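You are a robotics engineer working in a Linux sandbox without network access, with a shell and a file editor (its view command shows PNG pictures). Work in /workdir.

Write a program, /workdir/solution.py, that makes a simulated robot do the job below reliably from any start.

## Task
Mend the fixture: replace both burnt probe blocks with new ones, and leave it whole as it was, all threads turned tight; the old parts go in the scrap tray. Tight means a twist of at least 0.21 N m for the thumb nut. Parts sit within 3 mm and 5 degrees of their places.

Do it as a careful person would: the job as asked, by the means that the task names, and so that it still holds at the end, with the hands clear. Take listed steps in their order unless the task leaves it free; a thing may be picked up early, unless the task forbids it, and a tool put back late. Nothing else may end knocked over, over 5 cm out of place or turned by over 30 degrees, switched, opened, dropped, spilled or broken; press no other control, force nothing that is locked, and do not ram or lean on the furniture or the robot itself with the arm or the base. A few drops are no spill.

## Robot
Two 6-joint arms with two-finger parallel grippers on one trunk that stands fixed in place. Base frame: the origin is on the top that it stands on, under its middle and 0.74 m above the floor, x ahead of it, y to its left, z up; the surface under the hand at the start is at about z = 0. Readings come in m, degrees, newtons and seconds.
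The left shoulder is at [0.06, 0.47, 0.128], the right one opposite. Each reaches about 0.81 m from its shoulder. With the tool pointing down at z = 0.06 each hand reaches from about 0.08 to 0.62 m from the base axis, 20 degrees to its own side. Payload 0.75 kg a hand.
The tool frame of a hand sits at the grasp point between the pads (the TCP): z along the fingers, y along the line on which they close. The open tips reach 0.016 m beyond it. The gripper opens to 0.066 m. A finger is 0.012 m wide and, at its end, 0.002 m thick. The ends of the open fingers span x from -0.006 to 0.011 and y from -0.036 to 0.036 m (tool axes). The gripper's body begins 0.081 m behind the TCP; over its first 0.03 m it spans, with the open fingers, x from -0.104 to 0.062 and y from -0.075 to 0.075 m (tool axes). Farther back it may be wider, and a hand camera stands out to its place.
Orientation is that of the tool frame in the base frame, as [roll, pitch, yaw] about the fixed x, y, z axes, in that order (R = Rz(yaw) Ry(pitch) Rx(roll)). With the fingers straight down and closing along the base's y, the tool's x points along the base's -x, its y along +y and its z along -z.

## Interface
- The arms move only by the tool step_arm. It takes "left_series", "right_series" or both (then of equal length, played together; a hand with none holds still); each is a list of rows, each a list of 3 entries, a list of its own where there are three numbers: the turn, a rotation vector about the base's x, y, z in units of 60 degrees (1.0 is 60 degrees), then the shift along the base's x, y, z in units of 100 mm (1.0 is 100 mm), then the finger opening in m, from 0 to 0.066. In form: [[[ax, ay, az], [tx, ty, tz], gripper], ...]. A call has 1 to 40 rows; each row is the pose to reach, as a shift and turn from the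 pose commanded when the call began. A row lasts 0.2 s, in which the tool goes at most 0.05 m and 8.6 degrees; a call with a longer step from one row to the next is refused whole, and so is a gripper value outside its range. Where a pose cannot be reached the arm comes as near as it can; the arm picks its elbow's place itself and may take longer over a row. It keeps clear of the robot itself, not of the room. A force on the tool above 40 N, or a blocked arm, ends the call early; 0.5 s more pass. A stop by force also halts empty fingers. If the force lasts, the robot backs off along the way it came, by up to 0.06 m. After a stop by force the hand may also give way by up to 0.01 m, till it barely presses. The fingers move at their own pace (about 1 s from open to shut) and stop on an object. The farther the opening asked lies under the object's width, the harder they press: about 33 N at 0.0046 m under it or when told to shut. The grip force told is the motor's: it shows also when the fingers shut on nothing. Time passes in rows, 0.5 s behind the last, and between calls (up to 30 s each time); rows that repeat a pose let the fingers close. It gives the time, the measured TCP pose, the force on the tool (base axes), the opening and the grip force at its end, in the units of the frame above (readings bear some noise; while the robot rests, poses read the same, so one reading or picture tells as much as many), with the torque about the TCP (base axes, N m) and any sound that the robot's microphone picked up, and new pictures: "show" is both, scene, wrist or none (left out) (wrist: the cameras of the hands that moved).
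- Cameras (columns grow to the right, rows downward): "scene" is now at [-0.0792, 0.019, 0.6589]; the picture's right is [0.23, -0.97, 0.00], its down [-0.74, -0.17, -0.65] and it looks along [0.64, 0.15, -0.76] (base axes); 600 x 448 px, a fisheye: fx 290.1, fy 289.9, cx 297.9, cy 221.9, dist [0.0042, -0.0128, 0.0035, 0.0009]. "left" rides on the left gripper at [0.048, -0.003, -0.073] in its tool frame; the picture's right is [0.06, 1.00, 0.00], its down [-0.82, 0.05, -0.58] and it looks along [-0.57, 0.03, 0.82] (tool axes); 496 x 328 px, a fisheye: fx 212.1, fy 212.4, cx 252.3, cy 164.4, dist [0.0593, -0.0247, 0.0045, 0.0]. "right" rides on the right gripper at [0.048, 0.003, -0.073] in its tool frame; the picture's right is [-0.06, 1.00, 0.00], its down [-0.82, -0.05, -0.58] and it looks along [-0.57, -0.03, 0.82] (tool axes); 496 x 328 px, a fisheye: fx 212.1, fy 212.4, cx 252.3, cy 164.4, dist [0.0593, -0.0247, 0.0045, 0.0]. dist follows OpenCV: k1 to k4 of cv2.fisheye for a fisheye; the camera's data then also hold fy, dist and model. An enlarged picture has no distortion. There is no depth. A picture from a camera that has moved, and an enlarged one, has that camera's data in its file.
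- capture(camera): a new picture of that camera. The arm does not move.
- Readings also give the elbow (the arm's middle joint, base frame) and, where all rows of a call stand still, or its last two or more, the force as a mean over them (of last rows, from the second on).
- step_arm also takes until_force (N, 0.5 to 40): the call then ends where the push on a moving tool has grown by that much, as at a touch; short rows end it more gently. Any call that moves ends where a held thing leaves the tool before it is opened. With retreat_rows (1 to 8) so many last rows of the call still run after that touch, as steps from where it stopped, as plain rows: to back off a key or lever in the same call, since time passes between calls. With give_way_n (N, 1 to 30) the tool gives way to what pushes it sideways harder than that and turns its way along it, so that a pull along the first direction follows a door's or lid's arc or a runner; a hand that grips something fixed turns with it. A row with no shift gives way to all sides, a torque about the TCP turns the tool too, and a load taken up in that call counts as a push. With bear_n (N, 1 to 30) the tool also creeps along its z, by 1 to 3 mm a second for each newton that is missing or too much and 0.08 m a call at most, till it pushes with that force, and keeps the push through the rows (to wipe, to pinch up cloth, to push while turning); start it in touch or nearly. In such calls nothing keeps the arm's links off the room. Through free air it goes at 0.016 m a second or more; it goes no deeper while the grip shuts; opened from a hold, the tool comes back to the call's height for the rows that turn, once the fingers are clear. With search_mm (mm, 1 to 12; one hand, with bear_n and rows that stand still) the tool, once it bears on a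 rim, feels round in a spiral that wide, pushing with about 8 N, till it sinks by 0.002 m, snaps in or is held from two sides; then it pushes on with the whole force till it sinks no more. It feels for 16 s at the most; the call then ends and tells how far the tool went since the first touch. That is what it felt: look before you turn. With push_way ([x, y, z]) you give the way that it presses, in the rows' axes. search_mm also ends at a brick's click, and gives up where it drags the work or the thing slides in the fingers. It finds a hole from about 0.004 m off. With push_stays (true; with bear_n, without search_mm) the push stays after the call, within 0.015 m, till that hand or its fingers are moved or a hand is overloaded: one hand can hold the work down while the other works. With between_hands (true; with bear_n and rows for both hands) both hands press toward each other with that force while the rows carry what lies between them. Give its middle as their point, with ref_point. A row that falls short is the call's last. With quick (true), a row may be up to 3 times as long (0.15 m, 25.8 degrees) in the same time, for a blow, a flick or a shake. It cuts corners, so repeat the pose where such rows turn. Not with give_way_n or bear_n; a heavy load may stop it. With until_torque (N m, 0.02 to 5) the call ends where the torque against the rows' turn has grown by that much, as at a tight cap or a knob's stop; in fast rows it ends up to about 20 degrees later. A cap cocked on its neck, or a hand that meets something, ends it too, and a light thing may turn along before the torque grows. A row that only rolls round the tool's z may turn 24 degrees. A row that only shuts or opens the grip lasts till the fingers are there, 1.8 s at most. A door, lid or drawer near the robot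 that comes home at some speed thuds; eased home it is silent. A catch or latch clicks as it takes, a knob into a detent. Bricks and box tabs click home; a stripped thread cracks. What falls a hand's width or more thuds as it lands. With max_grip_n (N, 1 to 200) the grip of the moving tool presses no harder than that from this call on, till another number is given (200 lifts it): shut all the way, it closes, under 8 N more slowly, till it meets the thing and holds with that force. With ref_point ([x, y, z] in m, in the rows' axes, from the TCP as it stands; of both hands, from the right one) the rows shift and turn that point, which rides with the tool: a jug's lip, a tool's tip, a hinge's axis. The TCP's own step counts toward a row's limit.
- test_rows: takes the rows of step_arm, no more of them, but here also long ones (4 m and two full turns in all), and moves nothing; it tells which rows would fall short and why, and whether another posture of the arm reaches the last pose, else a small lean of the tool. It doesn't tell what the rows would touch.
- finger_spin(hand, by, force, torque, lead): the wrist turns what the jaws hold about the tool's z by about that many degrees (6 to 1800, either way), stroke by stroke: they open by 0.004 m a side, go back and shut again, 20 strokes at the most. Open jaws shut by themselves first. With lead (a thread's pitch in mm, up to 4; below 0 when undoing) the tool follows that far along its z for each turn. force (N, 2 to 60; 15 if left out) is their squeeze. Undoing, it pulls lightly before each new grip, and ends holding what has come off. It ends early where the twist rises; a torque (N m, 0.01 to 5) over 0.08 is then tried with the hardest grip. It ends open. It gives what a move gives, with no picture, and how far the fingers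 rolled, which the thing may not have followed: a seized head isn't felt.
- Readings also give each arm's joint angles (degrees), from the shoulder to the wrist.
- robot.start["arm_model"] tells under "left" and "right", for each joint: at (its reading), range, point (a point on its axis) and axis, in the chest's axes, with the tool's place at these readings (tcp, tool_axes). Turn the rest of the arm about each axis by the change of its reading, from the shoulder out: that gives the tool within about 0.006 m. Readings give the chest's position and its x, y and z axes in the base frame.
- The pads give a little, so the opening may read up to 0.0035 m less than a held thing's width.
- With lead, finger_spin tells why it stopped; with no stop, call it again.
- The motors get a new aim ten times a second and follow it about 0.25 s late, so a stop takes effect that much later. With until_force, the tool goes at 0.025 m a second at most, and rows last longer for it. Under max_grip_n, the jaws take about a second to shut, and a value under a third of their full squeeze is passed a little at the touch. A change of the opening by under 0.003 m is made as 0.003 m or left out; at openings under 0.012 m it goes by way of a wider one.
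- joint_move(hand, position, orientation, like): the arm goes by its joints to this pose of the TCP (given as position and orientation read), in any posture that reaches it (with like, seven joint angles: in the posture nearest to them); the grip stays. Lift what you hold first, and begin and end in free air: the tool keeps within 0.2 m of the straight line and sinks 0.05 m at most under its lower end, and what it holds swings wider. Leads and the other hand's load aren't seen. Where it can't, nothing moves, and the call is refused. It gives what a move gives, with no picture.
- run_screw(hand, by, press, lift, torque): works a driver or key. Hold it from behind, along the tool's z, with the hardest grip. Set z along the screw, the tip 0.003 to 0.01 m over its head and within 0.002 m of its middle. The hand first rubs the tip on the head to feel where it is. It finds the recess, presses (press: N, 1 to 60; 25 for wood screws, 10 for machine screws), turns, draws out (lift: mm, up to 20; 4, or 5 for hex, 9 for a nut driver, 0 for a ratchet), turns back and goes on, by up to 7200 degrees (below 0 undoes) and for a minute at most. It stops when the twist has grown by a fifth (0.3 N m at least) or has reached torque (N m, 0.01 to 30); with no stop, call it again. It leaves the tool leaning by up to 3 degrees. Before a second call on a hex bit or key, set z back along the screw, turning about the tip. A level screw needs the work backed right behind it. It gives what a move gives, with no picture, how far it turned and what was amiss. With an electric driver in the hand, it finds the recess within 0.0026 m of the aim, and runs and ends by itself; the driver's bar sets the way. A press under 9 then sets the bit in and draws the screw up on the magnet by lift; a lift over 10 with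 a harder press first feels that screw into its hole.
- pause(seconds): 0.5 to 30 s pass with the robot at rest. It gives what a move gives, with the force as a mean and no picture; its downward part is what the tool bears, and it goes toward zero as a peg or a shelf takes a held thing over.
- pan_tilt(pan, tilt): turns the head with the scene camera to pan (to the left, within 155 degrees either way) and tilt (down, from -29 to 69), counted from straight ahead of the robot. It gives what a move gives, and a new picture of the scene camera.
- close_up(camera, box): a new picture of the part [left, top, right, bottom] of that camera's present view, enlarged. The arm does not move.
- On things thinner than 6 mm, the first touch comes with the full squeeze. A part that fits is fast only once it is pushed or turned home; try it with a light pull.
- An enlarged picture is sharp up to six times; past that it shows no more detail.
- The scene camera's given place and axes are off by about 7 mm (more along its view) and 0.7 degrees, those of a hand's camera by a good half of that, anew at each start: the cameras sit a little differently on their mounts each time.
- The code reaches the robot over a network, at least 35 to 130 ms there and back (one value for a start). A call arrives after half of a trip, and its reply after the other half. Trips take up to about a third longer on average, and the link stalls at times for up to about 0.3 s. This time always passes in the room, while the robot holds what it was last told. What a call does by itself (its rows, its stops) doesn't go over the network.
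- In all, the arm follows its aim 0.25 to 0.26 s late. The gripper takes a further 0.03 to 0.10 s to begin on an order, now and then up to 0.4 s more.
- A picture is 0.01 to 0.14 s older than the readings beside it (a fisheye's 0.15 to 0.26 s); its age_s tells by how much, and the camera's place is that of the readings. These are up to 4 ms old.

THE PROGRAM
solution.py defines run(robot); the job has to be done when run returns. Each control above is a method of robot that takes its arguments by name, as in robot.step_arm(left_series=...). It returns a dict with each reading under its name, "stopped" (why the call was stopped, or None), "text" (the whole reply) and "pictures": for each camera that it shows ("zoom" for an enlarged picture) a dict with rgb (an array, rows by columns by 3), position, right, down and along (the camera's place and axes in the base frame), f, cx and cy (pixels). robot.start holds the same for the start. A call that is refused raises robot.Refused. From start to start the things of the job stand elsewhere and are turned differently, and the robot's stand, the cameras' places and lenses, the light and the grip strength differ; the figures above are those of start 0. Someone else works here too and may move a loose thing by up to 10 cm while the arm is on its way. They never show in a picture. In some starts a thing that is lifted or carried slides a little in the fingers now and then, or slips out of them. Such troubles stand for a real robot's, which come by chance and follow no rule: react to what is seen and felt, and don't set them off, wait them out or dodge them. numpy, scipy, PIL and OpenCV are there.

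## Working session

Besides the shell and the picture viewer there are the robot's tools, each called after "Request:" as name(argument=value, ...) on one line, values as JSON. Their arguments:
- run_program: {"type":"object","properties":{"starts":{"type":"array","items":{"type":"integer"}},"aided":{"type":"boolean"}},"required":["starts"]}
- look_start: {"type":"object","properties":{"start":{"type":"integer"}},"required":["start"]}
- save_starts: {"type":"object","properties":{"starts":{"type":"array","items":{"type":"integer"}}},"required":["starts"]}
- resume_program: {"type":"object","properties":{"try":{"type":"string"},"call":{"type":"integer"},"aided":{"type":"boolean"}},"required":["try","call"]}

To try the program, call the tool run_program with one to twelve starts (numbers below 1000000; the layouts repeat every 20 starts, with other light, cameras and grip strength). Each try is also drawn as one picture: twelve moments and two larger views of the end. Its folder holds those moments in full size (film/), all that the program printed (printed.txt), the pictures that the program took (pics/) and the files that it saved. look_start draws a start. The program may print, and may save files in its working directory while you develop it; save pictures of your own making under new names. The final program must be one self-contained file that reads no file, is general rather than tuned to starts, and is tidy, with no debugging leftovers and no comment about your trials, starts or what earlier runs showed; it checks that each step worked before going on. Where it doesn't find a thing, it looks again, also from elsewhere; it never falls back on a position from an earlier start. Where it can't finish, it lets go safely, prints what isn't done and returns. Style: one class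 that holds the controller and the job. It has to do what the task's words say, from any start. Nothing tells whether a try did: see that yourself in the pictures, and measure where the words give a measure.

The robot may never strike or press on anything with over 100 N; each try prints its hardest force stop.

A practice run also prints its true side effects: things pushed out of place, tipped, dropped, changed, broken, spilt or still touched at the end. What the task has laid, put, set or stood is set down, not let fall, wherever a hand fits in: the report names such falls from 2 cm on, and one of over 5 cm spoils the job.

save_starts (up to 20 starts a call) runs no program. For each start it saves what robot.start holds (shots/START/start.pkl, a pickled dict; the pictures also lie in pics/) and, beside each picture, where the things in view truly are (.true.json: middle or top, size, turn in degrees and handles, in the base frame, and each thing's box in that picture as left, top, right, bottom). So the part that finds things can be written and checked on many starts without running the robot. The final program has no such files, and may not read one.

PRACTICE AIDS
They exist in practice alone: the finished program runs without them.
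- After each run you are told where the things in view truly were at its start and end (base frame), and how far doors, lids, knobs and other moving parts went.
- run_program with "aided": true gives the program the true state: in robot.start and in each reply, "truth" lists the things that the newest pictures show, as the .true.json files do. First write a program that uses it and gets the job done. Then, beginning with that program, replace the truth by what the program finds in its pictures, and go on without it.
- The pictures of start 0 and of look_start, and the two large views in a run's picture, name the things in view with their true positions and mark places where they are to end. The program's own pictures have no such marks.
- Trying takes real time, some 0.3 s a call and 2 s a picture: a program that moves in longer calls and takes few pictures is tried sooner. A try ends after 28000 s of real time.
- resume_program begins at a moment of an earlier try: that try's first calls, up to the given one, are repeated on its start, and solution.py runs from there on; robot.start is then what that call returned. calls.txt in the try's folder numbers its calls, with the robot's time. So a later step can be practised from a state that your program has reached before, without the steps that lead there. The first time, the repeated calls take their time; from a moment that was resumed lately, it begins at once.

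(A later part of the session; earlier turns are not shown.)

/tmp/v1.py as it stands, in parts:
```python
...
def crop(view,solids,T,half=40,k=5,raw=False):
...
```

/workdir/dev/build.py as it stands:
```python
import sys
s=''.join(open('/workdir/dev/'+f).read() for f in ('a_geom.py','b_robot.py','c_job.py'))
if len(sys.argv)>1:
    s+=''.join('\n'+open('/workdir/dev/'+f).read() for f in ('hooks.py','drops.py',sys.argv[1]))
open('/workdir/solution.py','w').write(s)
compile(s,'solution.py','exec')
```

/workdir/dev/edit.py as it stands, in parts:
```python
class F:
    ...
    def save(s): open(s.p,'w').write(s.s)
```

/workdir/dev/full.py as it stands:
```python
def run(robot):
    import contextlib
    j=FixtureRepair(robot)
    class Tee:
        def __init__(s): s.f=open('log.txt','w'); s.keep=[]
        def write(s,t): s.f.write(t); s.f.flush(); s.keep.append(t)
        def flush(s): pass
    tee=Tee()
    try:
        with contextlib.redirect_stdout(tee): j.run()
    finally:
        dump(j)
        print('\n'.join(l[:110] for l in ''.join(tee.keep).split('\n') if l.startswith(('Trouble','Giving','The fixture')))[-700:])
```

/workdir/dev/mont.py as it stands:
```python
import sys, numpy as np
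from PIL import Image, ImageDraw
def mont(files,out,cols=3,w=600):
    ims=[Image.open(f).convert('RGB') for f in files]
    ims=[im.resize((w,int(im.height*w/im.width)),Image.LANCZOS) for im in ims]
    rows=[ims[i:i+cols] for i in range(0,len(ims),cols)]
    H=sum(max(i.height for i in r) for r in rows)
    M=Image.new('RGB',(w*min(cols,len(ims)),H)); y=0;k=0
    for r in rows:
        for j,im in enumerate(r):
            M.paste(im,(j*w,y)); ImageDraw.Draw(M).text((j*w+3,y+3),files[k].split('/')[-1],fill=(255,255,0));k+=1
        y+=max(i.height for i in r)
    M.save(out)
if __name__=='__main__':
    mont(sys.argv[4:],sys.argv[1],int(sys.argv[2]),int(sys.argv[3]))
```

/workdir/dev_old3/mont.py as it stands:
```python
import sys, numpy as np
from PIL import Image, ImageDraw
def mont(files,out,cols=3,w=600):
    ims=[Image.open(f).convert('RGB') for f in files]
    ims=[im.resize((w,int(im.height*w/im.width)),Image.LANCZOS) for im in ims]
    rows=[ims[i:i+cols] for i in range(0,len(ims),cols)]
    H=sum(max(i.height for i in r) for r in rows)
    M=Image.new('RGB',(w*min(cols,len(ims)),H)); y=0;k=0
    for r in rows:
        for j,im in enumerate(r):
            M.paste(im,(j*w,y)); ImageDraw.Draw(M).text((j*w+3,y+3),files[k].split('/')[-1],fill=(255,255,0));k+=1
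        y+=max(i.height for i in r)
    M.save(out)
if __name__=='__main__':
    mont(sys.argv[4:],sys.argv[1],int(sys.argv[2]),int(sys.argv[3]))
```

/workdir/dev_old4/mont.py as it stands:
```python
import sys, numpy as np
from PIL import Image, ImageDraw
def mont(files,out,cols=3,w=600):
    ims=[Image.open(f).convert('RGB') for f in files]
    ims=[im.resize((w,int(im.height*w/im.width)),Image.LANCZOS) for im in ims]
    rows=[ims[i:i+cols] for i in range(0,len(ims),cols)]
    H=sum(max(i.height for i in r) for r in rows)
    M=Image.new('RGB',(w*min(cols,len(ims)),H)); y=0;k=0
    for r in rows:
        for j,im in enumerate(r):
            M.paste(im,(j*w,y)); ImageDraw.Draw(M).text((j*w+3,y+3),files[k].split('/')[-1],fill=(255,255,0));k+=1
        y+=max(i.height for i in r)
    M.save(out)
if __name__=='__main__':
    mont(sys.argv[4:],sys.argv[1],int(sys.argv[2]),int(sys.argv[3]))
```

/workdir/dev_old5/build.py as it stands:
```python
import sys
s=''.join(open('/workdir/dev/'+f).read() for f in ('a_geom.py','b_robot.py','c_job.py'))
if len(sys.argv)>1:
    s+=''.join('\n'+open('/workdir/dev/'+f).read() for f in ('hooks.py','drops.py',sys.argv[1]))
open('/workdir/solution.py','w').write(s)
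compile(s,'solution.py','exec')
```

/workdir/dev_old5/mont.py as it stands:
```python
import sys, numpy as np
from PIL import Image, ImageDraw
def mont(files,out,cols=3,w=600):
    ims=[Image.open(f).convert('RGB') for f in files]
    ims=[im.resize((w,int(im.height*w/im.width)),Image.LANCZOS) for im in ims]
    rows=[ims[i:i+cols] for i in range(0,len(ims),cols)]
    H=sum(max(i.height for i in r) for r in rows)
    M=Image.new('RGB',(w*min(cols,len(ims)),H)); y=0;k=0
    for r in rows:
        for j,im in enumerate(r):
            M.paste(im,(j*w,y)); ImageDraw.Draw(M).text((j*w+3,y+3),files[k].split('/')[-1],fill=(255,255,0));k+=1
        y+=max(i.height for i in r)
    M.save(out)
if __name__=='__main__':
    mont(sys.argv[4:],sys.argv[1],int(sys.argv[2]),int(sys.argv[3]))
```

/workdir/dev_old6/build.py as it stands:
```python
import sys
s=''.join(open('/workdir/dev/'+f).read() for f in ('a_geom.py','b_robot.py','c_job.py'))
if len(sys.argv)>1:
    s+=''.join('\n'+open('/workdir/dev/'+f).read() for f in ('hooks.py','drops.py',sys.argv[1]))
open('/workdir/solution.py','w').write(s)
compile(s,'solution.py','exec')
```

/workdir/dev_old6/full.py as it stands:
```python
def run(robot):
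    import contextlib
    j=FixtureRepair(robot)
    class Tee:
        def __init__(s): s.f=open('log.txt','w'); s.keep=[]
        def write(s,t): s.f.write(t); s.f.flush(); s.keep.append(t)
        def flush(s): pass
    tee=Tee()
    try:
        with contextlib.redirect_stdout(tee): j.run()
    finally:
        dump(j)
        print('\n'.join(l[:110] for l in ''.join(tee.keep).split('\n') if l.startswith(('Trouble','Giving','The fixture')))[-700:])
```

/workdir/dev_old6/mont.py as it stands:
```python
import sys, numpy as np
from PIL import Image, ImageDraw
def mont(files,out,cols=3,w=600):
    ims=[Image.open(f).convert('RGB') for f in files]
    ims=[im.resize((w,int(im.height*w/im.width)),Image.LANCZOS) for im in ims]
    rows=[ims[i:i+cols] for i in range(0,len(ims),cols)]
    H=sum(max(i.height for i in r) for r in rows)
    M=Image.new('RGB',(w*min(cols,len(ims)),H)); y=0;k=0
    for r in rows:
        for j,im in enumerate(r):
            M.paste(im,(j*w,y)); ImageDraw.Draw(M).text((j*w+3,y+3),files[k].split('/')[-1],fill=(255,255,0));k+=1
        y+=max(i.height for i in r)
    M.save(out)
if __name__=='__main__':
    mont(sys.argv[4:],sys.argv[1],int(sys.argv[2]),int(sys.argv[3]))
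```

View /tmp/ends.png

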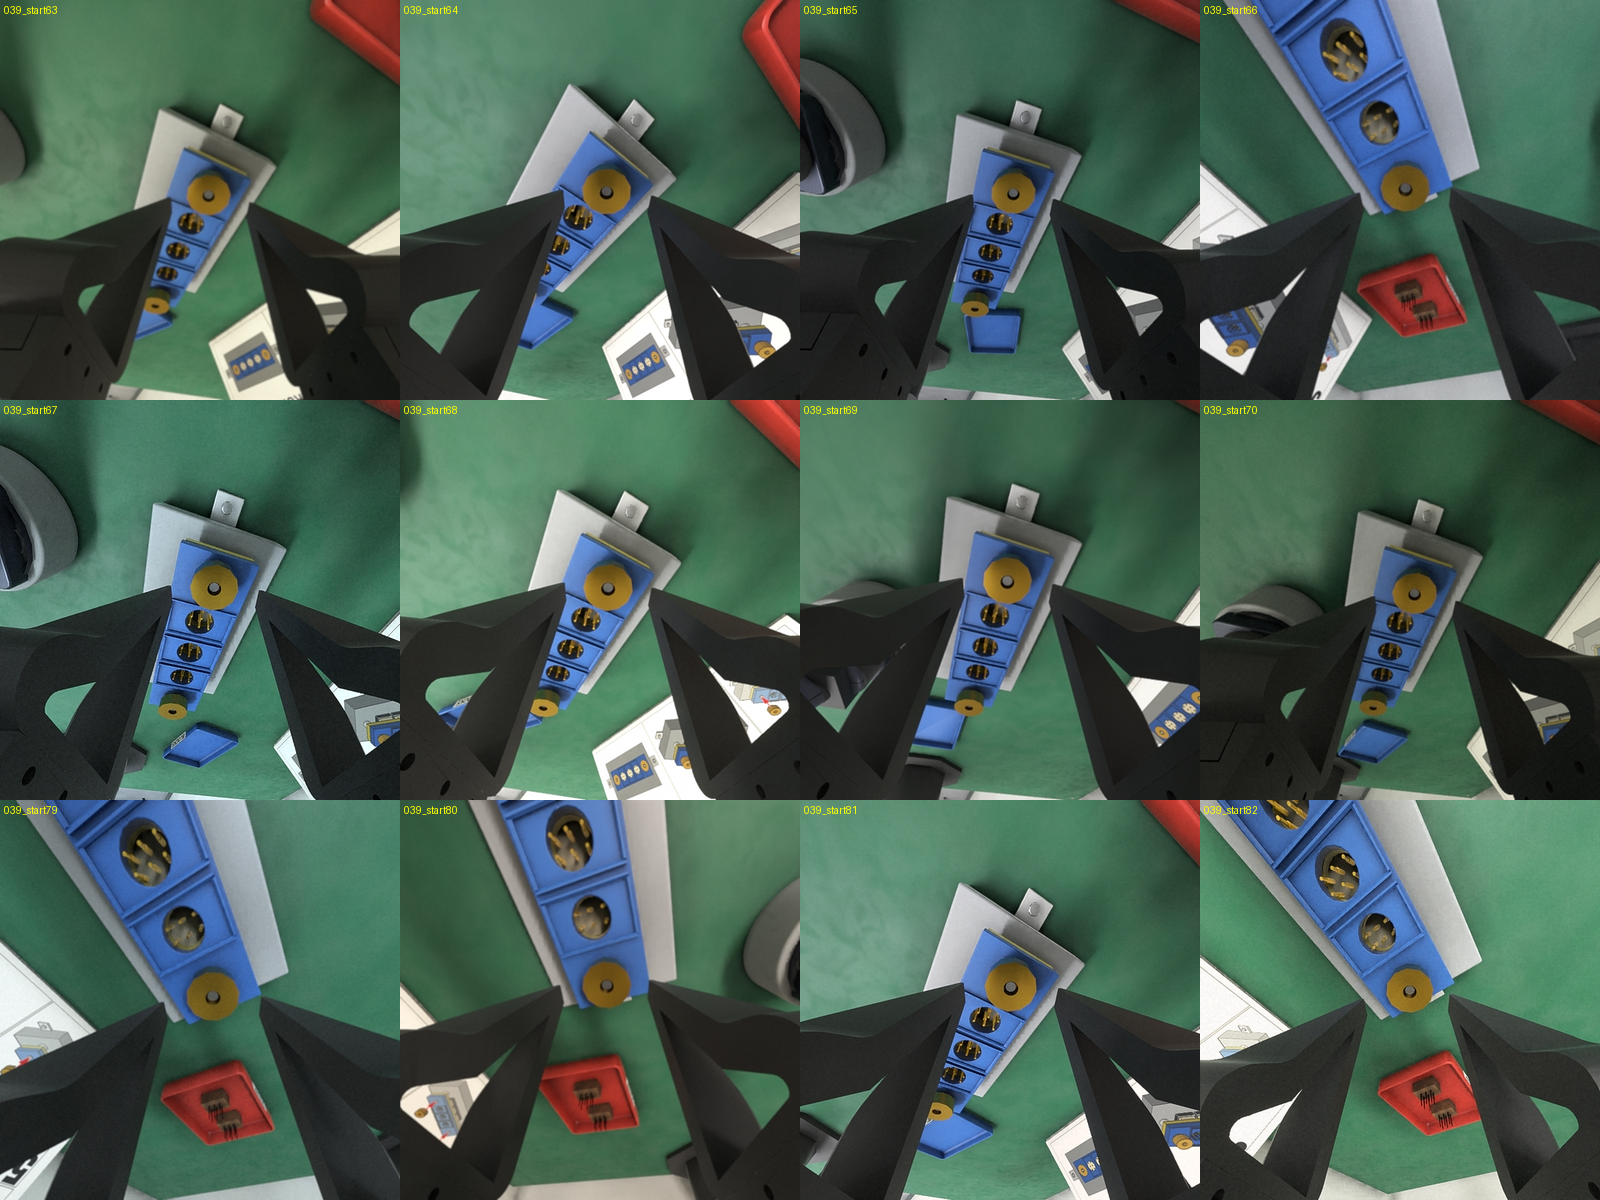

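```bash
cd /workdir; for s in 66 79 80 82; do ls runs/039_start$s/pics/*_zoom.png | sort -t/ -k4 -n | tail -6 | head -3; done > /tmp/f.txt; python3 dev/mont.py /tmp/m.png 6 300 $(cat /tmp/f.txt); cat /tmp/tq.py
```

```text
import sys,glob,pickle,numpy as np
for d in sorted(glob.glob(f'/workdir/runs/{sys.argv[1]}_start*')):
    L=pickle.load(open(d+'/log.pkl','rb'))
    out=[];k=0
    fmax=0
    for i,(c,a,r) in enumerate(L):
        for h in ('left','right'):
            if h+'_wrist_force' in r and (h+'_series' in a):
                f=np.linalg.norm(r[h+'_wrist_force'])
                if f>fmax: fmax,fi=f,i+1
        if c=='pause' and (i+1==len(L) or L[i+1][0]!='pause'):
            j=i
            while L[j][0]=='pause': j-=1
            h='left' if 'left_series' in L[j][1] else 'right'
            out.append(f"[{i+1}]{h[0]} "+' '.join(f"{L[m][2][h+'_wrist_torque'][2]:.2f}" for m in range(j,i+1)))
    print(d[-7:],f'Fmax {fmax:.0f}@{fi}',' | '.join(out))
```

View /tmp/m.png

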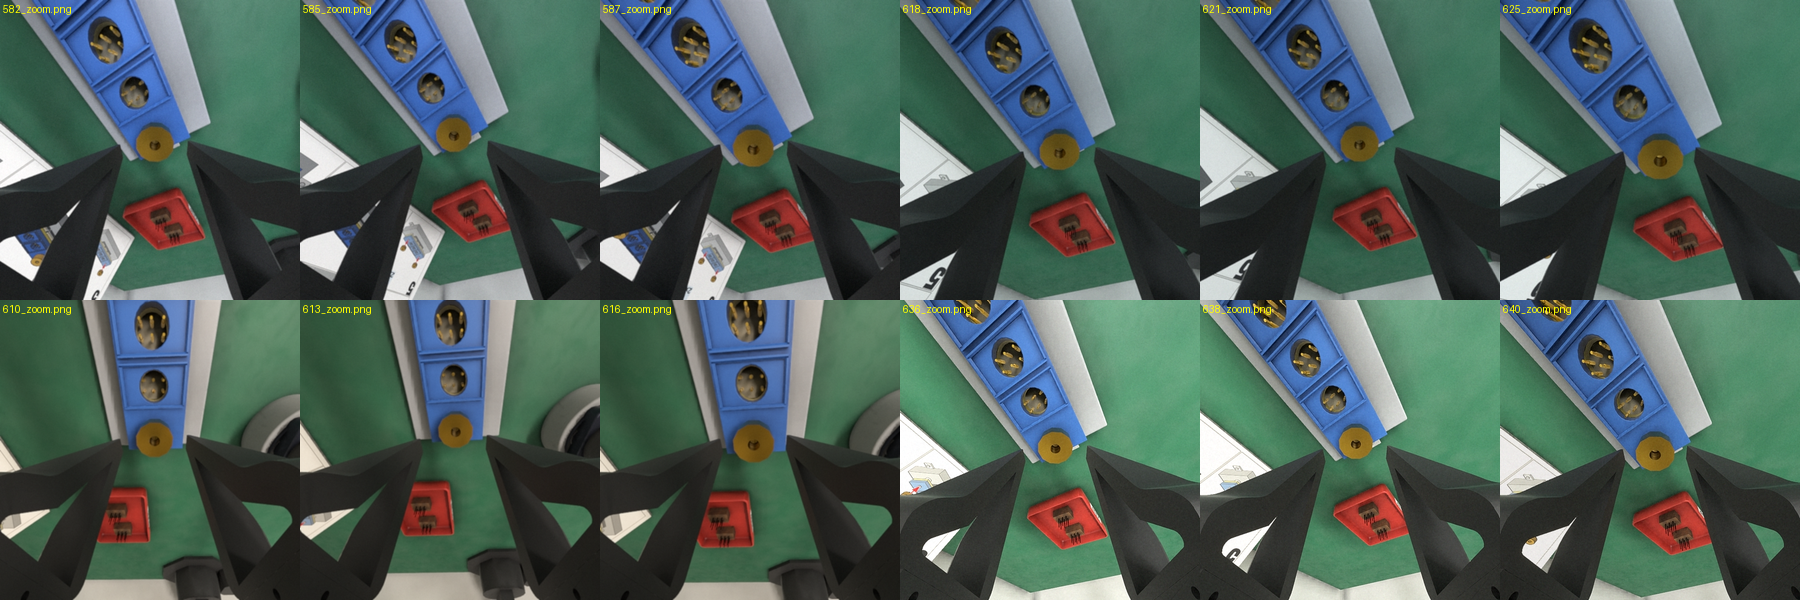

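View /workdir/runs/039_start80/film.png

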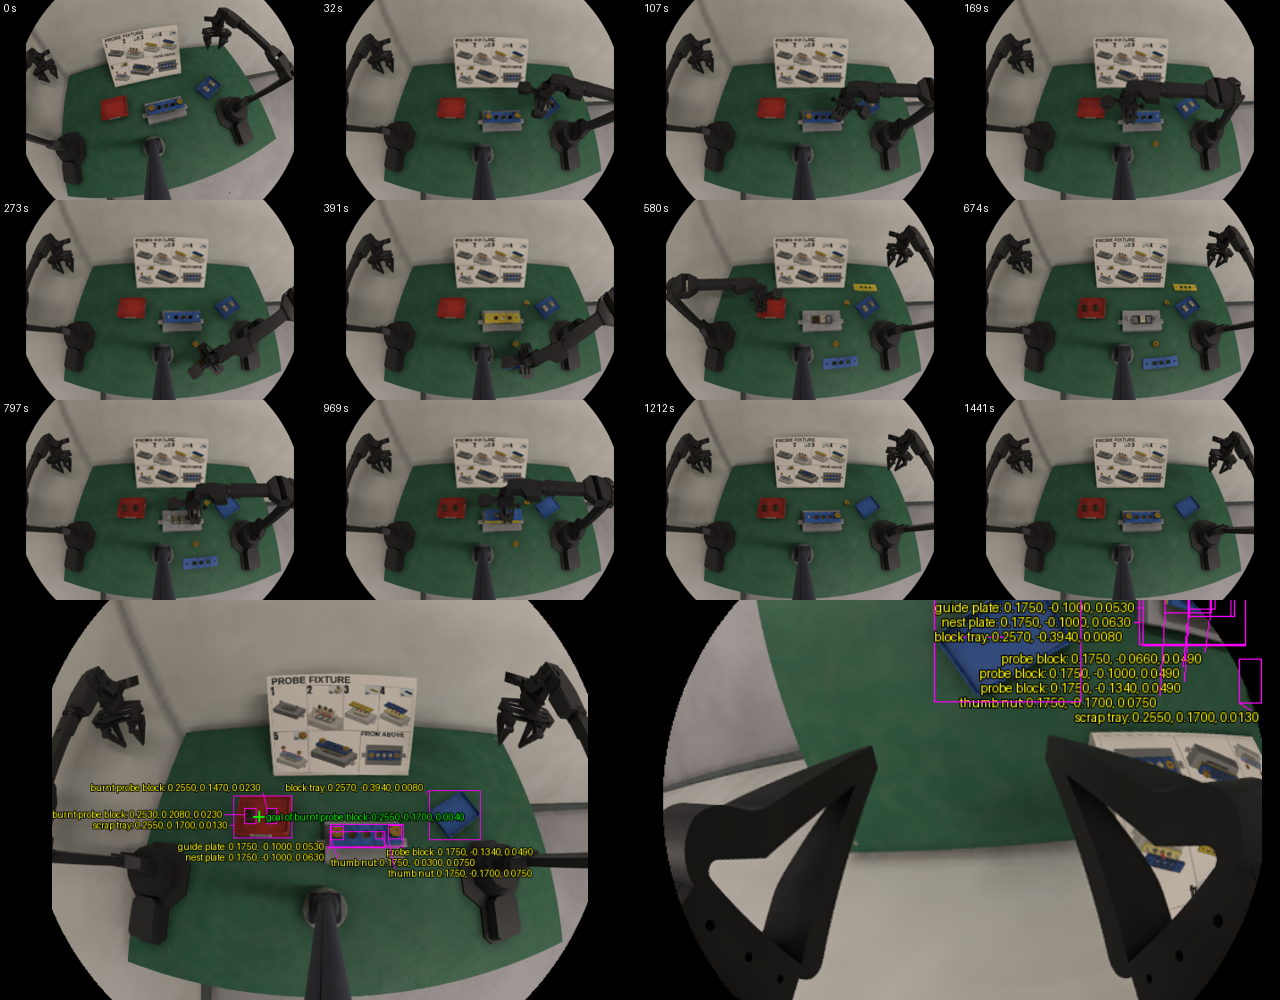

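```bash
cd /workdir; cat > /tmp/nuts.py <<'E'
import sys,glob,os
from PIL import Image, ImageDraw
run=sys.argv[1]; ims=[]
for d in sorted(glob.glob(f'/workdir/runs/{run}_start*'),key=lambda s:int(s.split('start')[-1])):
    z=sorted(glob.glob(d+'/pics/*_zoom.png'),key=lambda s:int(os.path.basename(s).split('_')[0]))
    k=-1; paused=False; picks=[]
    for l in open(d+'/calls.txt'):
        w=l.split()
        if len(w)<4: continue
        if w[3]=='pause': paused=True
        if w[3]=='close_up':
            k+=1
            if paused: picks.append(k); paused=False
    assert k+1==len(z),(d,k,len(z))
    for k in picks:
        im=Image.open(z[k]).convert('RGB'); W=im.size[0]
        im=im.crop((int(W*.3),int(W*.27),int(W*.72),int(W*.69))).resize((200,200),Image.LANCZOS)
        ImageDraw.Draw(im).text((4,4),d.split('start')[-1],fill=(255,255,0)); ims.append(im)
cols=8
M=Image.new('RGB',(200*cols,200*((len(ims)+cols-1)//cols)))
for k,im in enumerate(ims): M.paste(im,(k%cols*200,k//cols*200))
M.save('/tmp/nuts.png')
E
python3 /tmp/nuts.py 039
```

```text
(no output)
```

View /tmp/nuts.png

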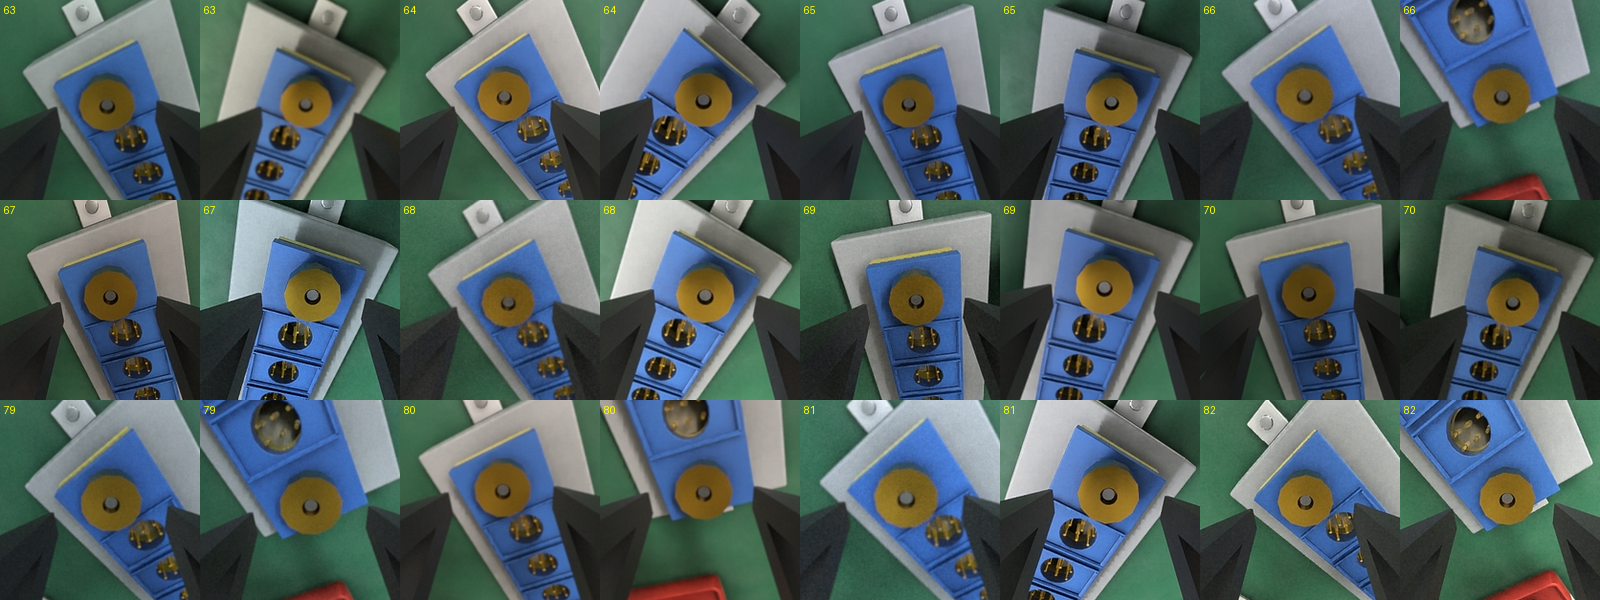

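```bash
cd /workdir; cp solution.py clean_039.py; python3 dev/build.py full.py; df -h /workdir | tail -1; du -sh runs
```

```text
/dev/vda        252G   15G   67G  18% /
13G	runs
```

Request:
run_program(starts=[71,72,73,74,75,76,77,78,83,84,85,86])

```text
start 71: the program ran to its end; ended at 1340 s after 553 calls; force stops 0; side effects: none; picture: runs/040_start71/film.png
truly, at the start (base frame, m): probe block middle [0.156, -0.232, 0.023], turned -61.0 degrees; probe block middle [0.225, 0.0, 0.049], turned -90.0 degrees; probe block middle [0.185, -0.284, 0.023], turned -61.0 degrees; guide plate middle [0.225, 0.0, 0.053], turned -90.0 degrees; nest plate middle [0.225, 0.0, 0.063], turned -90.0 degrees; thumb nut middle [0.225, 0.07, 0.075], turned -90.0 degrees; thumb nut middle [0.225, -0.07, 0.075], turned -90.0 degrees; burnt probe block middle [0.225, 0.034, 0.049], turned -90.0 degrees; burnt probe block middle [0.225, -0.034, 0.049], turned -90.0 degrees; scrap tray inside top [0.305, 0.27, 0.004], turned -90.0 degrees; leaflet middle [0.498, -0.006, 0.133], turned -91.0 degrees; scrap tray middle [0.305, 0.27, 0.013], turned -90.0 degrees; block tray middle [0.171, -0.258, 0.008], turned -61.0 degrees
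truly, at the end (base frame, m): probe block middle [0.225, 0.034, 0.049], turned -90.0 degrees; probe block middle [0.225, 0.0, 0.049], turned -90.0 degrees; probe block middle [0.225, -0.034, 0.049], turned -90.0 degrees; guide plate middle [0.225, 0.001, 0.053], turned -90.0 degrees; nest plate middle [0.225, 0.001, 0.063], turned -90.0 degrees; thumb nut middle [0.225, 0.07, 0.075], turned 158.0 degrees; thumb nut middle [0.225, -0.07, 0.075], turned 167.0 degrees; burnt probe block middle [0.305, 0.244, 0.023], turned -90.0 degrees; burnt probe block middle [0.305, 0.305, 0.023], turned -90.0 degrees; scrap tray inside top [0.305, 0.27, 0.004], turned -90.0 degrees; scrap tray middle [0.305, 0.27, 0.013], turned -90.0 degrees; block tray middle [0.171, -0.258, 0.008], turned -61.0 degrees
The fixture is mended.

start 72: the program ran to its end; ended at 1620 s after 672 calls; force stops 0; side effects: none; picture: runs/040_start72/film.png
truly, at the start (base frame, m): probe block middle [0.334, -0.258, 0.023], turned -128.0 degrees; probe block middle [0.275, -0.05, 0.049], turned -90.0 degrees; probe block middle [0.297, -0.305, 0.023], turned -128.0 degrees; guide plate middle [0.275, -0.05, 0.053], turned -90.0 degrees; nest plate middle [0.275, -0.05, 0.063], turned -90.0 degrees; thumb nut middle [0.275, 0.02, 0.075], turned -90.0 degrees; thumb nut middle [0.275, -0.12, 0.075], turned -90.0 degrees; burnt probe block middle [0.275, -0.016, 0.049], turned -90.0 degrees; burnt probe block middle [0.275, -0.084, 0.049], turned -90.0 degrees; scrap tray inside top [0.355, 0.22, 0.004], turned -90.0 degrees; block tray middle [0.315, -0.281, 0.008], turned -128.0 degrees; scrap tray middle [0.355, 0.22, 0.013], turned -90.0 degrees; leaflet middle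 [0.577, -0.111, 0.133], turned -101.0 degrees
truly, at the end (base frame, m): probe block middle [0.275, -0.016, 0.049], turned -90.0 degrees; probe block middle [0.275, -0.05, 0.049], turned -90.0 degrees; probe block middle [0.275, -0.084, 0.049], turned -89.0 degrees; guide plate middle [0.275, -0.051, 0.053], turned -90.0 degrees; nest plate middle [0.275, -0.051, 0.063], turned -90.0 degrees; thumb nut middle [0.275, 0.02, 0.075], turned -144.0 degrees; thumb nut middle [0.275, -0.12, 0.075], turned 141.0 degrees; burnt probe block middle [0.354, 0.194, 0.023], turned -90.0 degrees; burnt probe block middle [0.355, 0.253, 0.023], turned -89.0 degrees; scrap tray inside top [0.355, 0.22, 0.004], turned -90.0 degrees; block tray middle [0.315, -0.281, 0.008], turned -128.0 degrees; scrap tray middle [0.355, 0.22, 0.013], turned -90.0 degrees
Trouble: the guide plate left the fingers.
Trouble: the nest plate left the fingers.
The fixture is mended.

start 73: the program ran to its end; ended at 1336 s after 583 calls; force stops 0; side effects: none; picture: runs/040_start73/film.png
truly, at the start (base frame, m): probe block middle [0.148, -0.209, 0.023], turned -117.0 degrees; probe block middle [0.175, 0.05, 0.049], turned -90.0 degrees; probe block middle [0.121, -0.262, 0.023], turned -117.0 degrees; guide plate middle [0.175, 0.05, 0.053], turned -90.0 degrees; nest plate middle [0.175, 0.05, 0.063], turned -90.0 degrees; thumb nut middle [0.175, 0.12, 0.075], turned -90.0 degrees; thumb nut middle [0.175, -0.02, 0.075], turned -90.0 degrees; burnt probe block middle [0.175, 0.084, 0.049], turned -90.0 degrees; burnt probe block middle [0.175, 0.016, 0.049], turned -90.0 degrees; scrap tray inside top [0.255, 0.32, 0.004], turned -90.0 degrees; leaflet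 middle [0.492, 0.138, 0.133], turned -92.0 degrees; scrap tray middle [0.255, 0.32, 0.013], turned -90.0 degrees; block tray middle [0.134, -0.235, 0.008], turned -117.0 degrees
truly, at the end (base frame, m): probe block middle [0.175, 0.016, 0.049], turned -90.0 degrees; probe block middle [0.175, 0.05, 0.049], turned -90.0 degrees; probe block middle [0.175, 0.084, 0.049], turned -90.0 degrees; guide plate middle [0.175, 0.05, 0.053], turned -90.0 degrees; nest plate middle [0.175, 0.05, 0.063], turned -90.0 degrees; thumb nut middle [0.175, 0.12, 0.075], turned -144.0 degrees; thumb nut middle [0.175, -0.02, 0.075], turned -158.0 degrees; burnt probe block middle [0.256, 0.294, 0.023], turned -90.0 degrees; burnt probe block middle [0.256, 0.352, 0.023], turned -90.0 degrees; scrap tray inside top [0.255, 0.32, 0.004], turned -90.0 degrees; scrap tray middle [0.255, 0.32, 0.013], turned -90.0 degrees; leaflet middle [0.492, 0.138, 0.133], turned -92.0 degrees; block tray middle [0.134, -0.235, 0.008], turned -117.0 degrees
The fixture is mended.

start 74: the program ran to its end; ended at 1665 s after 688 calls; force stops 0; side effects: none; picture: runs/040_start74/film.png
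truly, at the start (base frame, m): probe block middle [0.315, -0.281, 0.023], turned -70.0 degrees; probe block middle [0.325, -0.1, 0.049], turned -90.0 degrees; probe block middle [0.335, -0.338, 0.023], turned -70.0 degrees; guide plate middle [0.325, -0.1, 0.053], turned -90.0 degrees; nest plate middle [0.325, -0.1, 0.063], turned -90.0 degrees; thumb nut middle [0.325, -0.03, 0.075], turned -90.0 degrees; thumb nut middle [0.325, -0.17, 0.075], turned -90.0 degrees; burnt probe block middle [0.325, -0.066, 0.049], turned -90.0 degrees; burnt probe block middle [0.325, -0.134, 0.049], turned -90.0 degrees; scrap tray inside top [0.405, 0.17, 0.004], turned -90.0 degrees; block tray middle [0.325, -0.31, 0.008], turned -70.0 degrees; scrap tray middle [0.405, 0.17, 0.013], turned -90.0 degrees; leaflet middle [0.594, -0.088, 0.133], turned -95.0 degrees
truly, at the end (base frame, m): probe block middle [0.325, -0.066, 0.049], turned -90.0 degrees; probe block middle [0.325, -0.1, 0.049], turned -90.0 degrees; probe block middle [0.325, -0.134, 0.049], turned -90.0 degrees; guide plate middle [0.325, -0.1, 0.053], turned -90.0 degrees; nest plate middle [0.324, -0.1, 0.063], turned -90.0 degrees; thumb nut middle [0.325, -0.03, 0.075], turned -124.0 degrees; thumb nut middle [0.325, -0.17, 0.075], turned 177.0 degrees; burnt probe block middle [0.403, 0.142, 0.023], turned -90.0 degrees; burnt probe block middle [0.403, 0.202, 0.023], turned -90.0 degrees; scrap tray inside top [0.405, 0.17, 0.004], turned -90.0 degrees; block tray middle [0.325, -0.31, 0.008], turned -70.0 degrees; scrap tray middle [0.405, 0.17, 0.013], turned -90.0 degrees
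Trouble: the fingers missed the nut.
Trouble: the nut isn't where it was.
The fixture is mended.

start 75: the program ran to its end; ended at 1593 s after 640 calls; force stops 0; side effects: none; picture: runs/040_start75/film.png
truly, at the start (base frame, m): probe block middle [0.221, -0.336, 0.023], turned -85.0 degrees; probe block middle [0.275, -0.05, 0.049], turned -90.0 degrees; probe block middle [0.227, -0.396, 0.023], turned -85.0 degrees; guide plate middle [0.275, -0.05, 0.053], turned -90.0 degrees; nest plate middle [0.275, -0.05, 0.063], turned -90.0 degrees; thumb nut middle [0.275, 0.02, 0.075], turned -90.0 degrees; thumb nut middle [0.275, -0.12, 0.075], turned -90.0 degrees; burnt probe block middle [0.275, -0.016, 0.049], turned -90.0 degrees; burnt probe block middle [0.275, -0.084, 0.049], turned -90.0 degrees; scrap tray inside top [0.355, 0.22, 0.004], turned -90.0 degrees; block tray middle [0.224, -0.366, 0.008], turned -85.0 degrees; scrap tray middle [0.355, 0.22, 0.013], turned -90.0 degrees; leaflet middle [0.582, 0.013, 0.133], turned -80.0 degrees
truly, at the end (base frame, m): probe block middle [0.275, -0.016, 0.049], turned -90.0 degrees; probe block middle [0.275, -0.05, 0.049], turned -90.0 degrees; probe block middle [0.275, -0.084, 0.049], turned -90.0 degrees; guide plate middle [0.276, -0.051, 0.053], turned -90.0 degrees; nest plate middle [0.275, -0.051, 0.063], turned -90.0 degrees; thumb nut middle [0.275, 0.02, 0.075], turned -176.0 degrees; thumb nut middle [0.275, -0.12, 0.075], turned 156.0 degrees; burnt probe block middle [0.357, 0.193, 0.023], turned -89.0 degrees; burnt probe block middle [0.355, 0.255, 0.023], turned -89.0 degrees; scrap tray inside top [0.355, 0.22, 0.004], turned -90.0 degrees;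 block tray middle [0.224, -0.366, 0.008], turned -85.0 degrees; scrap tray middle [0.355, 0.22, 0.013], turned -90.0 degrees
Trouble: the guide plate isn't where it was.
The fixture is mended.

start 76: the program ran to its end; ended at 1445 s after 600 calls; force stops 0; side effects: none; picture: runs/040_start76/film.png
truly, at the start (base frame, m): probe block middle [0.303, -0.217, 0.023], turned -60.0 degrees; probe block middle [0.325, 0.0, 0.049], turned -90.0 degrees; probe block middle [0.333, -0.269, 0.023], turned -60.0 degrees; guide plate middle [0.325, 0.0, 0.053], turned -90.0 degrees; nest plate middle [0.325, 0.0, 0.063], turned -90.0 degrees; thumb nut middle [0.325, 0.07, 0.075], turned -90.0 degrees; thumb nut middle [0.325, -0.07, 0.075], turned -90.0 degrees; burnt probe block middle [0.325, 0.034, 0.049], turned -90.0 degrees; burnt probe block middle [0.325, -0.034, 0.049], turned -90.0 degrees; scrap tray inside top [0.405, 0.27, 0.004], turned -90.0 degrees; block tray middle [0.318, -0.243, 0.008], turned -60.0 degrees; scrap tray middle [0.405, 0.27, 0.013], turned -90.0 degrees; leaflet middle [0.648, 0.054, 0.133], turned -92.0 degrees
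truly, at the end (base frame, m): probe block middle [0.325, 0.034, 0.049], turned -90.0 degrees; probe block middle [0.325, 0.0, 0.049], turned -90.0 degrees; probe block middle [0.325, -0.034, 0.049], turned -90.0 degrees; guide plate middle [0.325, 0.001, 0.053], turned -90.0 degrees; nest plate middle [0.325, 0.001, 0.063], turned -90.0 degrees; thumb nut middle [0.325, 0.07, 0.075], turned -178.0 degrees; thumb nut middle [0.325, -0.07, 0.075], turned 168.0 degrees; burnt probe block middle [0.408, 0.245, 0.023], turned -89.0 degrees; burnt probe block middle [0.404, 0.307, 0.023], turned -89.0 degrees; scrap tray inside top [0.405, 0.27, 0.004], turned -90.0 degrees; scrap tray middle [0.405, 0.27, 0.013], turned -90.0 degrees; block tray middle [0.318, -0.243, 0.008], turned -60.0 degrees
Trouble: the guide plate left the fingers.
The fixture is mended.

start 77: the program ran to its end; ended at 1377 s after 571 calls; force stops 0; side effects: none; picture: runs/040_start77/film.png
truly, at the start (base frame, m): probe block middle [0.194, -0.25, 0.023], turned -117.0 degrees; probe block middle [0.225, 0.0, 0.049], turned -90.0 degrees; probe block middle [0.167, -0.303, 0.023], turned -117.0 degrees; guide plate middle [0.225, 0.0, 0.053], turned -90.0 degrees; nest plate middle [0.225, 0.0, 0.063], turned -90.0 degrees; thumb nut middle [0.225, 0.07, 0.075], turned -90.0 degrees; thumb nut middle [0.225, -0.07, 0.075], turned -90.0 degrees; burnt probe block middle [0.225, 0.034, 0.049], turned -90.0 degrees; burnt probe block middle [0.225, -0.034, 0.049], turned -90.0 degrees; scrap tray inside top [0.305, 0.27, 0.004], turned -90.0 degrees; leaflet middle [0.515, 0.081, 0.133], turned -92.0 degrees; block tray middle [0.18, -0.277, 0.008], turned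 -117.0 degrees; scrap tray middle [0.305, 0.27, 0.013], turned -90.0 degrees
truly, at the end (base frame, m): probe block middle [0.225, 0.034, 0.049], turned -89.0 degrees; probe block middle [0.225, 0.0, 0.049], turned -90.0 degrees; probe block middle [0.225, -0.034, 0.049], turned -90.0 degrees; guide plate middle [0.225, 0.0, 0.053], turned -90.0 degrees; nest plate middle [0.225, -0.001, 0.063], turned -90.0 degrees; thumb nut middle [0.225, 0.07, 0.075], turned -116.0 degrees; thumb nut middle [0.225, -0.07, 0.075], turned -148.0 degrees; burnt probe block middle [0.305, 0.241, 0.023], turned -89.0 degrees; burnt probe block middle [0.306, 0.302, 0.023], turned -89.0 degrees; scrap tray inside top [0.305, 0.27, 0.004], turned -90.0 degrees; scrap tray middle [0.305, 0.27, 0.013], turned -90.0 degrees; block tray middle [0.18, -0.277, 0.008], turned -117.0 degrees
The fixture is mended.

start 78: the program ran to its end; ended at 1553 s after 614 calls; force stops 0; side effects: none; picture: runs/040_start78/film.png
truly, at the start (base frame, m): probe block middle [0.266, -0.344, 0.023], turned -78.0 degrees; probe block middle [0.325, -0.1, 0.049], turned -90.0 degrees; probe block middle [0.279, -0.403, 0.023], turned -78.0 degrees; guide plate middle [0.325, -0.1, 0.053], turned -90.0 degrees; nest plate middle [0.325, -0.1, 0.063], turned -90.0 degrees; thumb nut middle [0.325, -0.03, 0.075], turned -90.0 degrees; thumb nut middle [0.325, -0.17, 0.075], turned -90.0 degrees; burnt probe block middle [0.325, -0.066, 0.049], turned -90.0 degrees; burnt probe block middle [0.325, -0.134, 0.049], turned -90.0 degrees; scrap tray inside top [0.405, 0.17, 0.004], turned -90.0 degrees; block tray middle [0.273, -0.374, 0.008], turned -78.0 degrees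; scrap tray middle [0.405, 0.17, 0.013], turned -90.0 degrees
truly, at the end (base frame, m): probe block middle [0.325, -0.066, 0.049], turned -90.0 degrees; probe block middle [0.325, -0.1, 0.049], turned -90.0 degrees; probe block middle [0.325, -0.134, 0.049], turned -90.0 degrees; guide plate middle [0.325, -0.1, 0.053], turned -90.0 degrees; nest plate middle [0.324, -0.101, 0.063], turned -90.0 degrees; thumb nut middle [0.325, -0.03, 0.075], turned 167.0 degrees; thumb nut middle [0.325, -0.17, 0.075], turned -121.0 degrees; burnt probe block middle [0.406, 0.142, 0.023], turned -89.0 degrees; burnt probe block middle [0.404, 0.201, 0.023], turned -90.0 degrees; scrap tray inside top [0.405, 0.17, 0.004], turned -90.0 degrees; block tray middle [0.273, -0.374, 0.008], turned -78.0 degrees; scrap tray middle [0.405, 0.17, 0.013], turned -90.0 degrees
The fixture is mended.

start 83: the program ran to its end; ended at 1471 s after 615 calls; force stops 0; side effects: none; picture: runs/040_start83/film.png
truly, at the start (base frame, m): probe block middle [0.219, -0.233, 0.023], turned -122.0 degrees; probe block middle [0.225, 0.0, 0.049], turned -90.0 degrees; probe block middle [0.187, -0.284, 0.023], turned -122.0 degrees; guide plate middle [0.225, 0.0, 0.053], turned -90.0 degrees; nest plate middle [0.225, 0.0, 0.063], turned -90.0 degrees; thumb nut middle [0.225, 0.07, 0.075], turned -90.0 degrees; thumb nut middle [0.225, -0.07, 0.075], turned -90.0 degrees; burnt probe block middle [0.225, 0.034, 0.049], turned -90.0 degrees; burnt probe block middle [0.225, -0.034, 0.049], turned -90.0 degrees; scrap tray inside top [0.305, 0.27, 0.004], turned -90.0 degrees; leaflet middle [0.515, -0.091, 0.133], turned -100.0 degrees; block tray middle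 [0.203, -0.259, 0.008], turned -122.0 degrees; scrap tray middle [0.305, 0.27, 0.013], turned -90.0 degrees
truly, at the end (base frame, m): probe block middle [0.225, 0.034, 0.049], turned -90.0 degrees; probe block middle [0.225, 0.0, 0.049], turned -90.0 degrees; probe block middle [0.225, -0.034, 0.049], turned -90.0 degrees; guide plate middle [0.225, 0.0, 0.053], turned -90.0 degrees; nest plate middle [0.225, -0.001, 0.063], turned -90.0 degrees; thumb nut middle [0.225, 0.07, 0.075], turned -145.0 degrees; thumb nut middle [0.225, -0.07, 0.075], turned -161.0 degrees; burnt probe block middle [0.307, 0.245, 0.023], turned -89.0 degrees; burnt probe block middle [0.305, 0.303, 0.023], turned -89.0 degrees; scrap tray inside top [0.305, 0.27, 0.004], turned -90.0 degrees; scrap tray middle [0.305, 0.27, 0.013], turned -90.0 degrees; block tray middle [0.203, -0.259, 0.008], turned -122.0 degrees
Trouble: the nest plate left the fingers.
The fixture is mended.

start 84: the program ran to its end; ended at 1373 s after 561 calls; force stops 0; side effects: none; picture: runs/040_start84/film.png
truly, at the start (base frame, m): probe block middle [0.386, -0.21, 0.023], turned -93.0 degrees; probe block middle [0.325, 0.0, 0.049], turned -90.0 degrees; probe block middle [0.383, -0.27, 0.023], turned -93.0 degrees; guide plate middle [0.325, 0.0, 0.053], turned -90.0 degrees; nest plate middle [0.325, 0.0, 0.063], turned -90.0 degrees; thumb nut middle [0.325, 0.07, 0.075], turned -90.0 degrees; thumb nut middle [0.325, -0.07, 0.075], turned -90.0 degrees; burnt probe block middle [0.325, 0.034, 0.049], turned -90.0 degrees; burnt probe block middle [0.325, -0.034, 0.049], turned -90.0 degrees; scrap tray inside top [0.405, 0.27, 0.004], turned -90.0 degrees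; block tray middle [0.385, -0.24, 0.008], turned -93.0 degrees; scrap tray middle [0.405, 0.27, 0.013], turned -90.0 degrees; leaflet middle [0.61, -0.015, 0.133], turned -81.0 degrees
truly, at the end (base frame, m): probe block middle [0.325, 0.034, 0.049], turned -90.0 degrees; probe block middle [0.325, 0.0, 0.049], turned -90.0 degrees; probe block middle [0.325, -0.034, 0.049], turned -89.0 degrees; guide plate middle [0.325, 0.0, 0.053], turned -90.0 degrees; nest plate middle [0.325, 0.0, 0.063], turned -90.0 degrees; thumb nut middle [0.325, 0.07, 0.075], turned 141.0 degrees; thumb nut middle [0.325, -0.07, 0.075], turned 170.0 degrees; burnt probe block middle [0.41, 0.245, 0.023], turned -89.0 degrees; burnt probe block middle [0.406, 0.305, 0.023], turned -90.0 degrees; scrap tray inside top [0.405, 0.27, 0.004], turned -90.0 degrees; scrap tray middle [0.405, 0.27, 0.013], turned -90.0 degrees; block tray middle [0.385, -0.24, 0.008], turned -93.0 degrees
The fixture is mended.

start 85: the program ran to its end; ended at 1416 s after 594 calls; force stops 0; side effects: none; picture: runs/040_start85/film.png
truly, at the start (base frame, m): probe block middle [0.229, -0.28, 0.023], turned -76.0 degrees; probe block middle [0.175, -0.05, 0.049], turned -90.0 degrees; probe block middle [0.243, -0.339, 0.023], turned -76.0 degrees; guide plate middle [0.175, -0.05, 0.053], turned -90.0 degrees; nest plate middle [0.175, -0.05, 0.063], turned -90.0 degrees; thumb nut middle [0.175, 0.02, 0.075], turned -90.0 degrees; thumb nut middle [0.175, -0.12, 0.075], turned -90.0 degrees; burnt probe block middle [0.175, -0.016, 0.049], turned -90.0 degrees; burnt probe block middle [0.175, -0.084, 0.049], turned -90.0 degrees; scrap tray inside top [0.255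, 0.22, 0.004], turned -90.0 degrees; leaflet middle [0.496, -0.129, 0.133], turned -89.0 degrees; scrap tray middle [0.255, 0.22, 0.013], turned -90.0 degrees; block tray middle [0.236, -0.31, 0.008], turned -76.0 degrees
truly, at the end (base frame, m): probe block middle [0.175, -0.016, 0.049], turned -90.0 degrees; probe block middle [0.175, -0.05, 0.049], turned -90.0 degrees; probe block middle [0.175, -0.084, 0.049], turned -90.0 degrees; guide plate middle [0.175, -0.05, 0.053], turned -90.0 degrees; nest plate middle [0.175, -0.05, 0.063], turned -90.0 degrees; thumb nut middle [0.175, 0.02, 0.075], turned 150.0 degrees; thumb nut middle [0.175, -0.12, 0.075], turned 170.0 degrees; burnt probe block middle [0.256, 0.196, 0.023], turned -89.0 degrees; burnt probe block middle [0.256, 0.254, 0.023], turned -89.0 degrees; scrap tray inside top [0.255, 0.22, 0.004], turned -90.0 degrees; block tray middle [0.236, -0.31, 0.008], turned -76.0 degrees; scrap tray middle [0.255, 0.22, 0.013], turned -90.0 degrees; leaflet middle [0.496, -0.129, 0.133], turned -89.0 degrees
Trouble: the block isn't where it was.
The fixture is mended.

start 86: the program ran to its end; ended at 1378 s after 596 calls; force stops 0; side effects: none; picture: runs/040_start86/film.png
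truly, at the start (base frame, m): probe block middle [0.31, -0.333, 0.023], turned -64.0 degrees; probe block middle [0.225, -0.1, 0.049], turned -90.0 degrees; probe block middle [0.336, -0.387, 0.023], turned -64.0 degrees; guide plate middle [0.225, -0.1, 0.053], turned -90.0 degrees; nest plate middle [0.225, -0.1, 0.063], turned -90.0 degrees; thumb nut middle [0.225, -0.03, 0.075], turned -90.0 degrees; thumb nut middle [0.225, -0.17, 0.075], turned -90.0 degrees; burnt probe block middle [0.225, -0.066, 0.049], turned -90.0 degrees; burnt probe block middle [0.225, -0.134, 0.049], turned -90.0 degrees; scrap tray inside top [0.305, 0.17, 0.004], turned -90.0 degrees; block tray middle [0.323, -0.36, 0.008], turned -64.0 degrees; scrap tray middle [0.305, 0.17, 0.013], turned -90.0 degrees
truly, at the end (base frame, m): probe block middle [0.225, -0.066, 0.049], turned -90.0 degrees; probe block middle [0.225, -0.1, 0.049], turned -90.0 degrees; probe block middle [0.225, -0.134, 0.049], turned -90.0 degrees; guide plate middle [0.225, -0.1, 0.053], turned -90.0 degrees; nest plate middle [0.225, -0.1, 0.063], turned -90.0 degrees; thumb nut middle [0.225, -0.03, 0.075], turned -160.0 degrees; thumb nut middle [0.225, -0.17, 0.075], turned -113.0 degrees; burnt probe block middle [0.304, 0.146, 0.023], turned -89.0 degrees; burnt probe block middle [0.303, 0.203, 0.023], turned -90.0 degrees; scrap tray inside top [0.305, 0.17, 0.004], turned -90.0 degrees; block tray middle [0.323, -0.36, 0.008], turned -64.0 degrees; scrap tray middle [0.305, 0.17, 0.013], turned -90.0 degrees
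Trouble: the nest plate left the fingers.
The fixture is mended.
```

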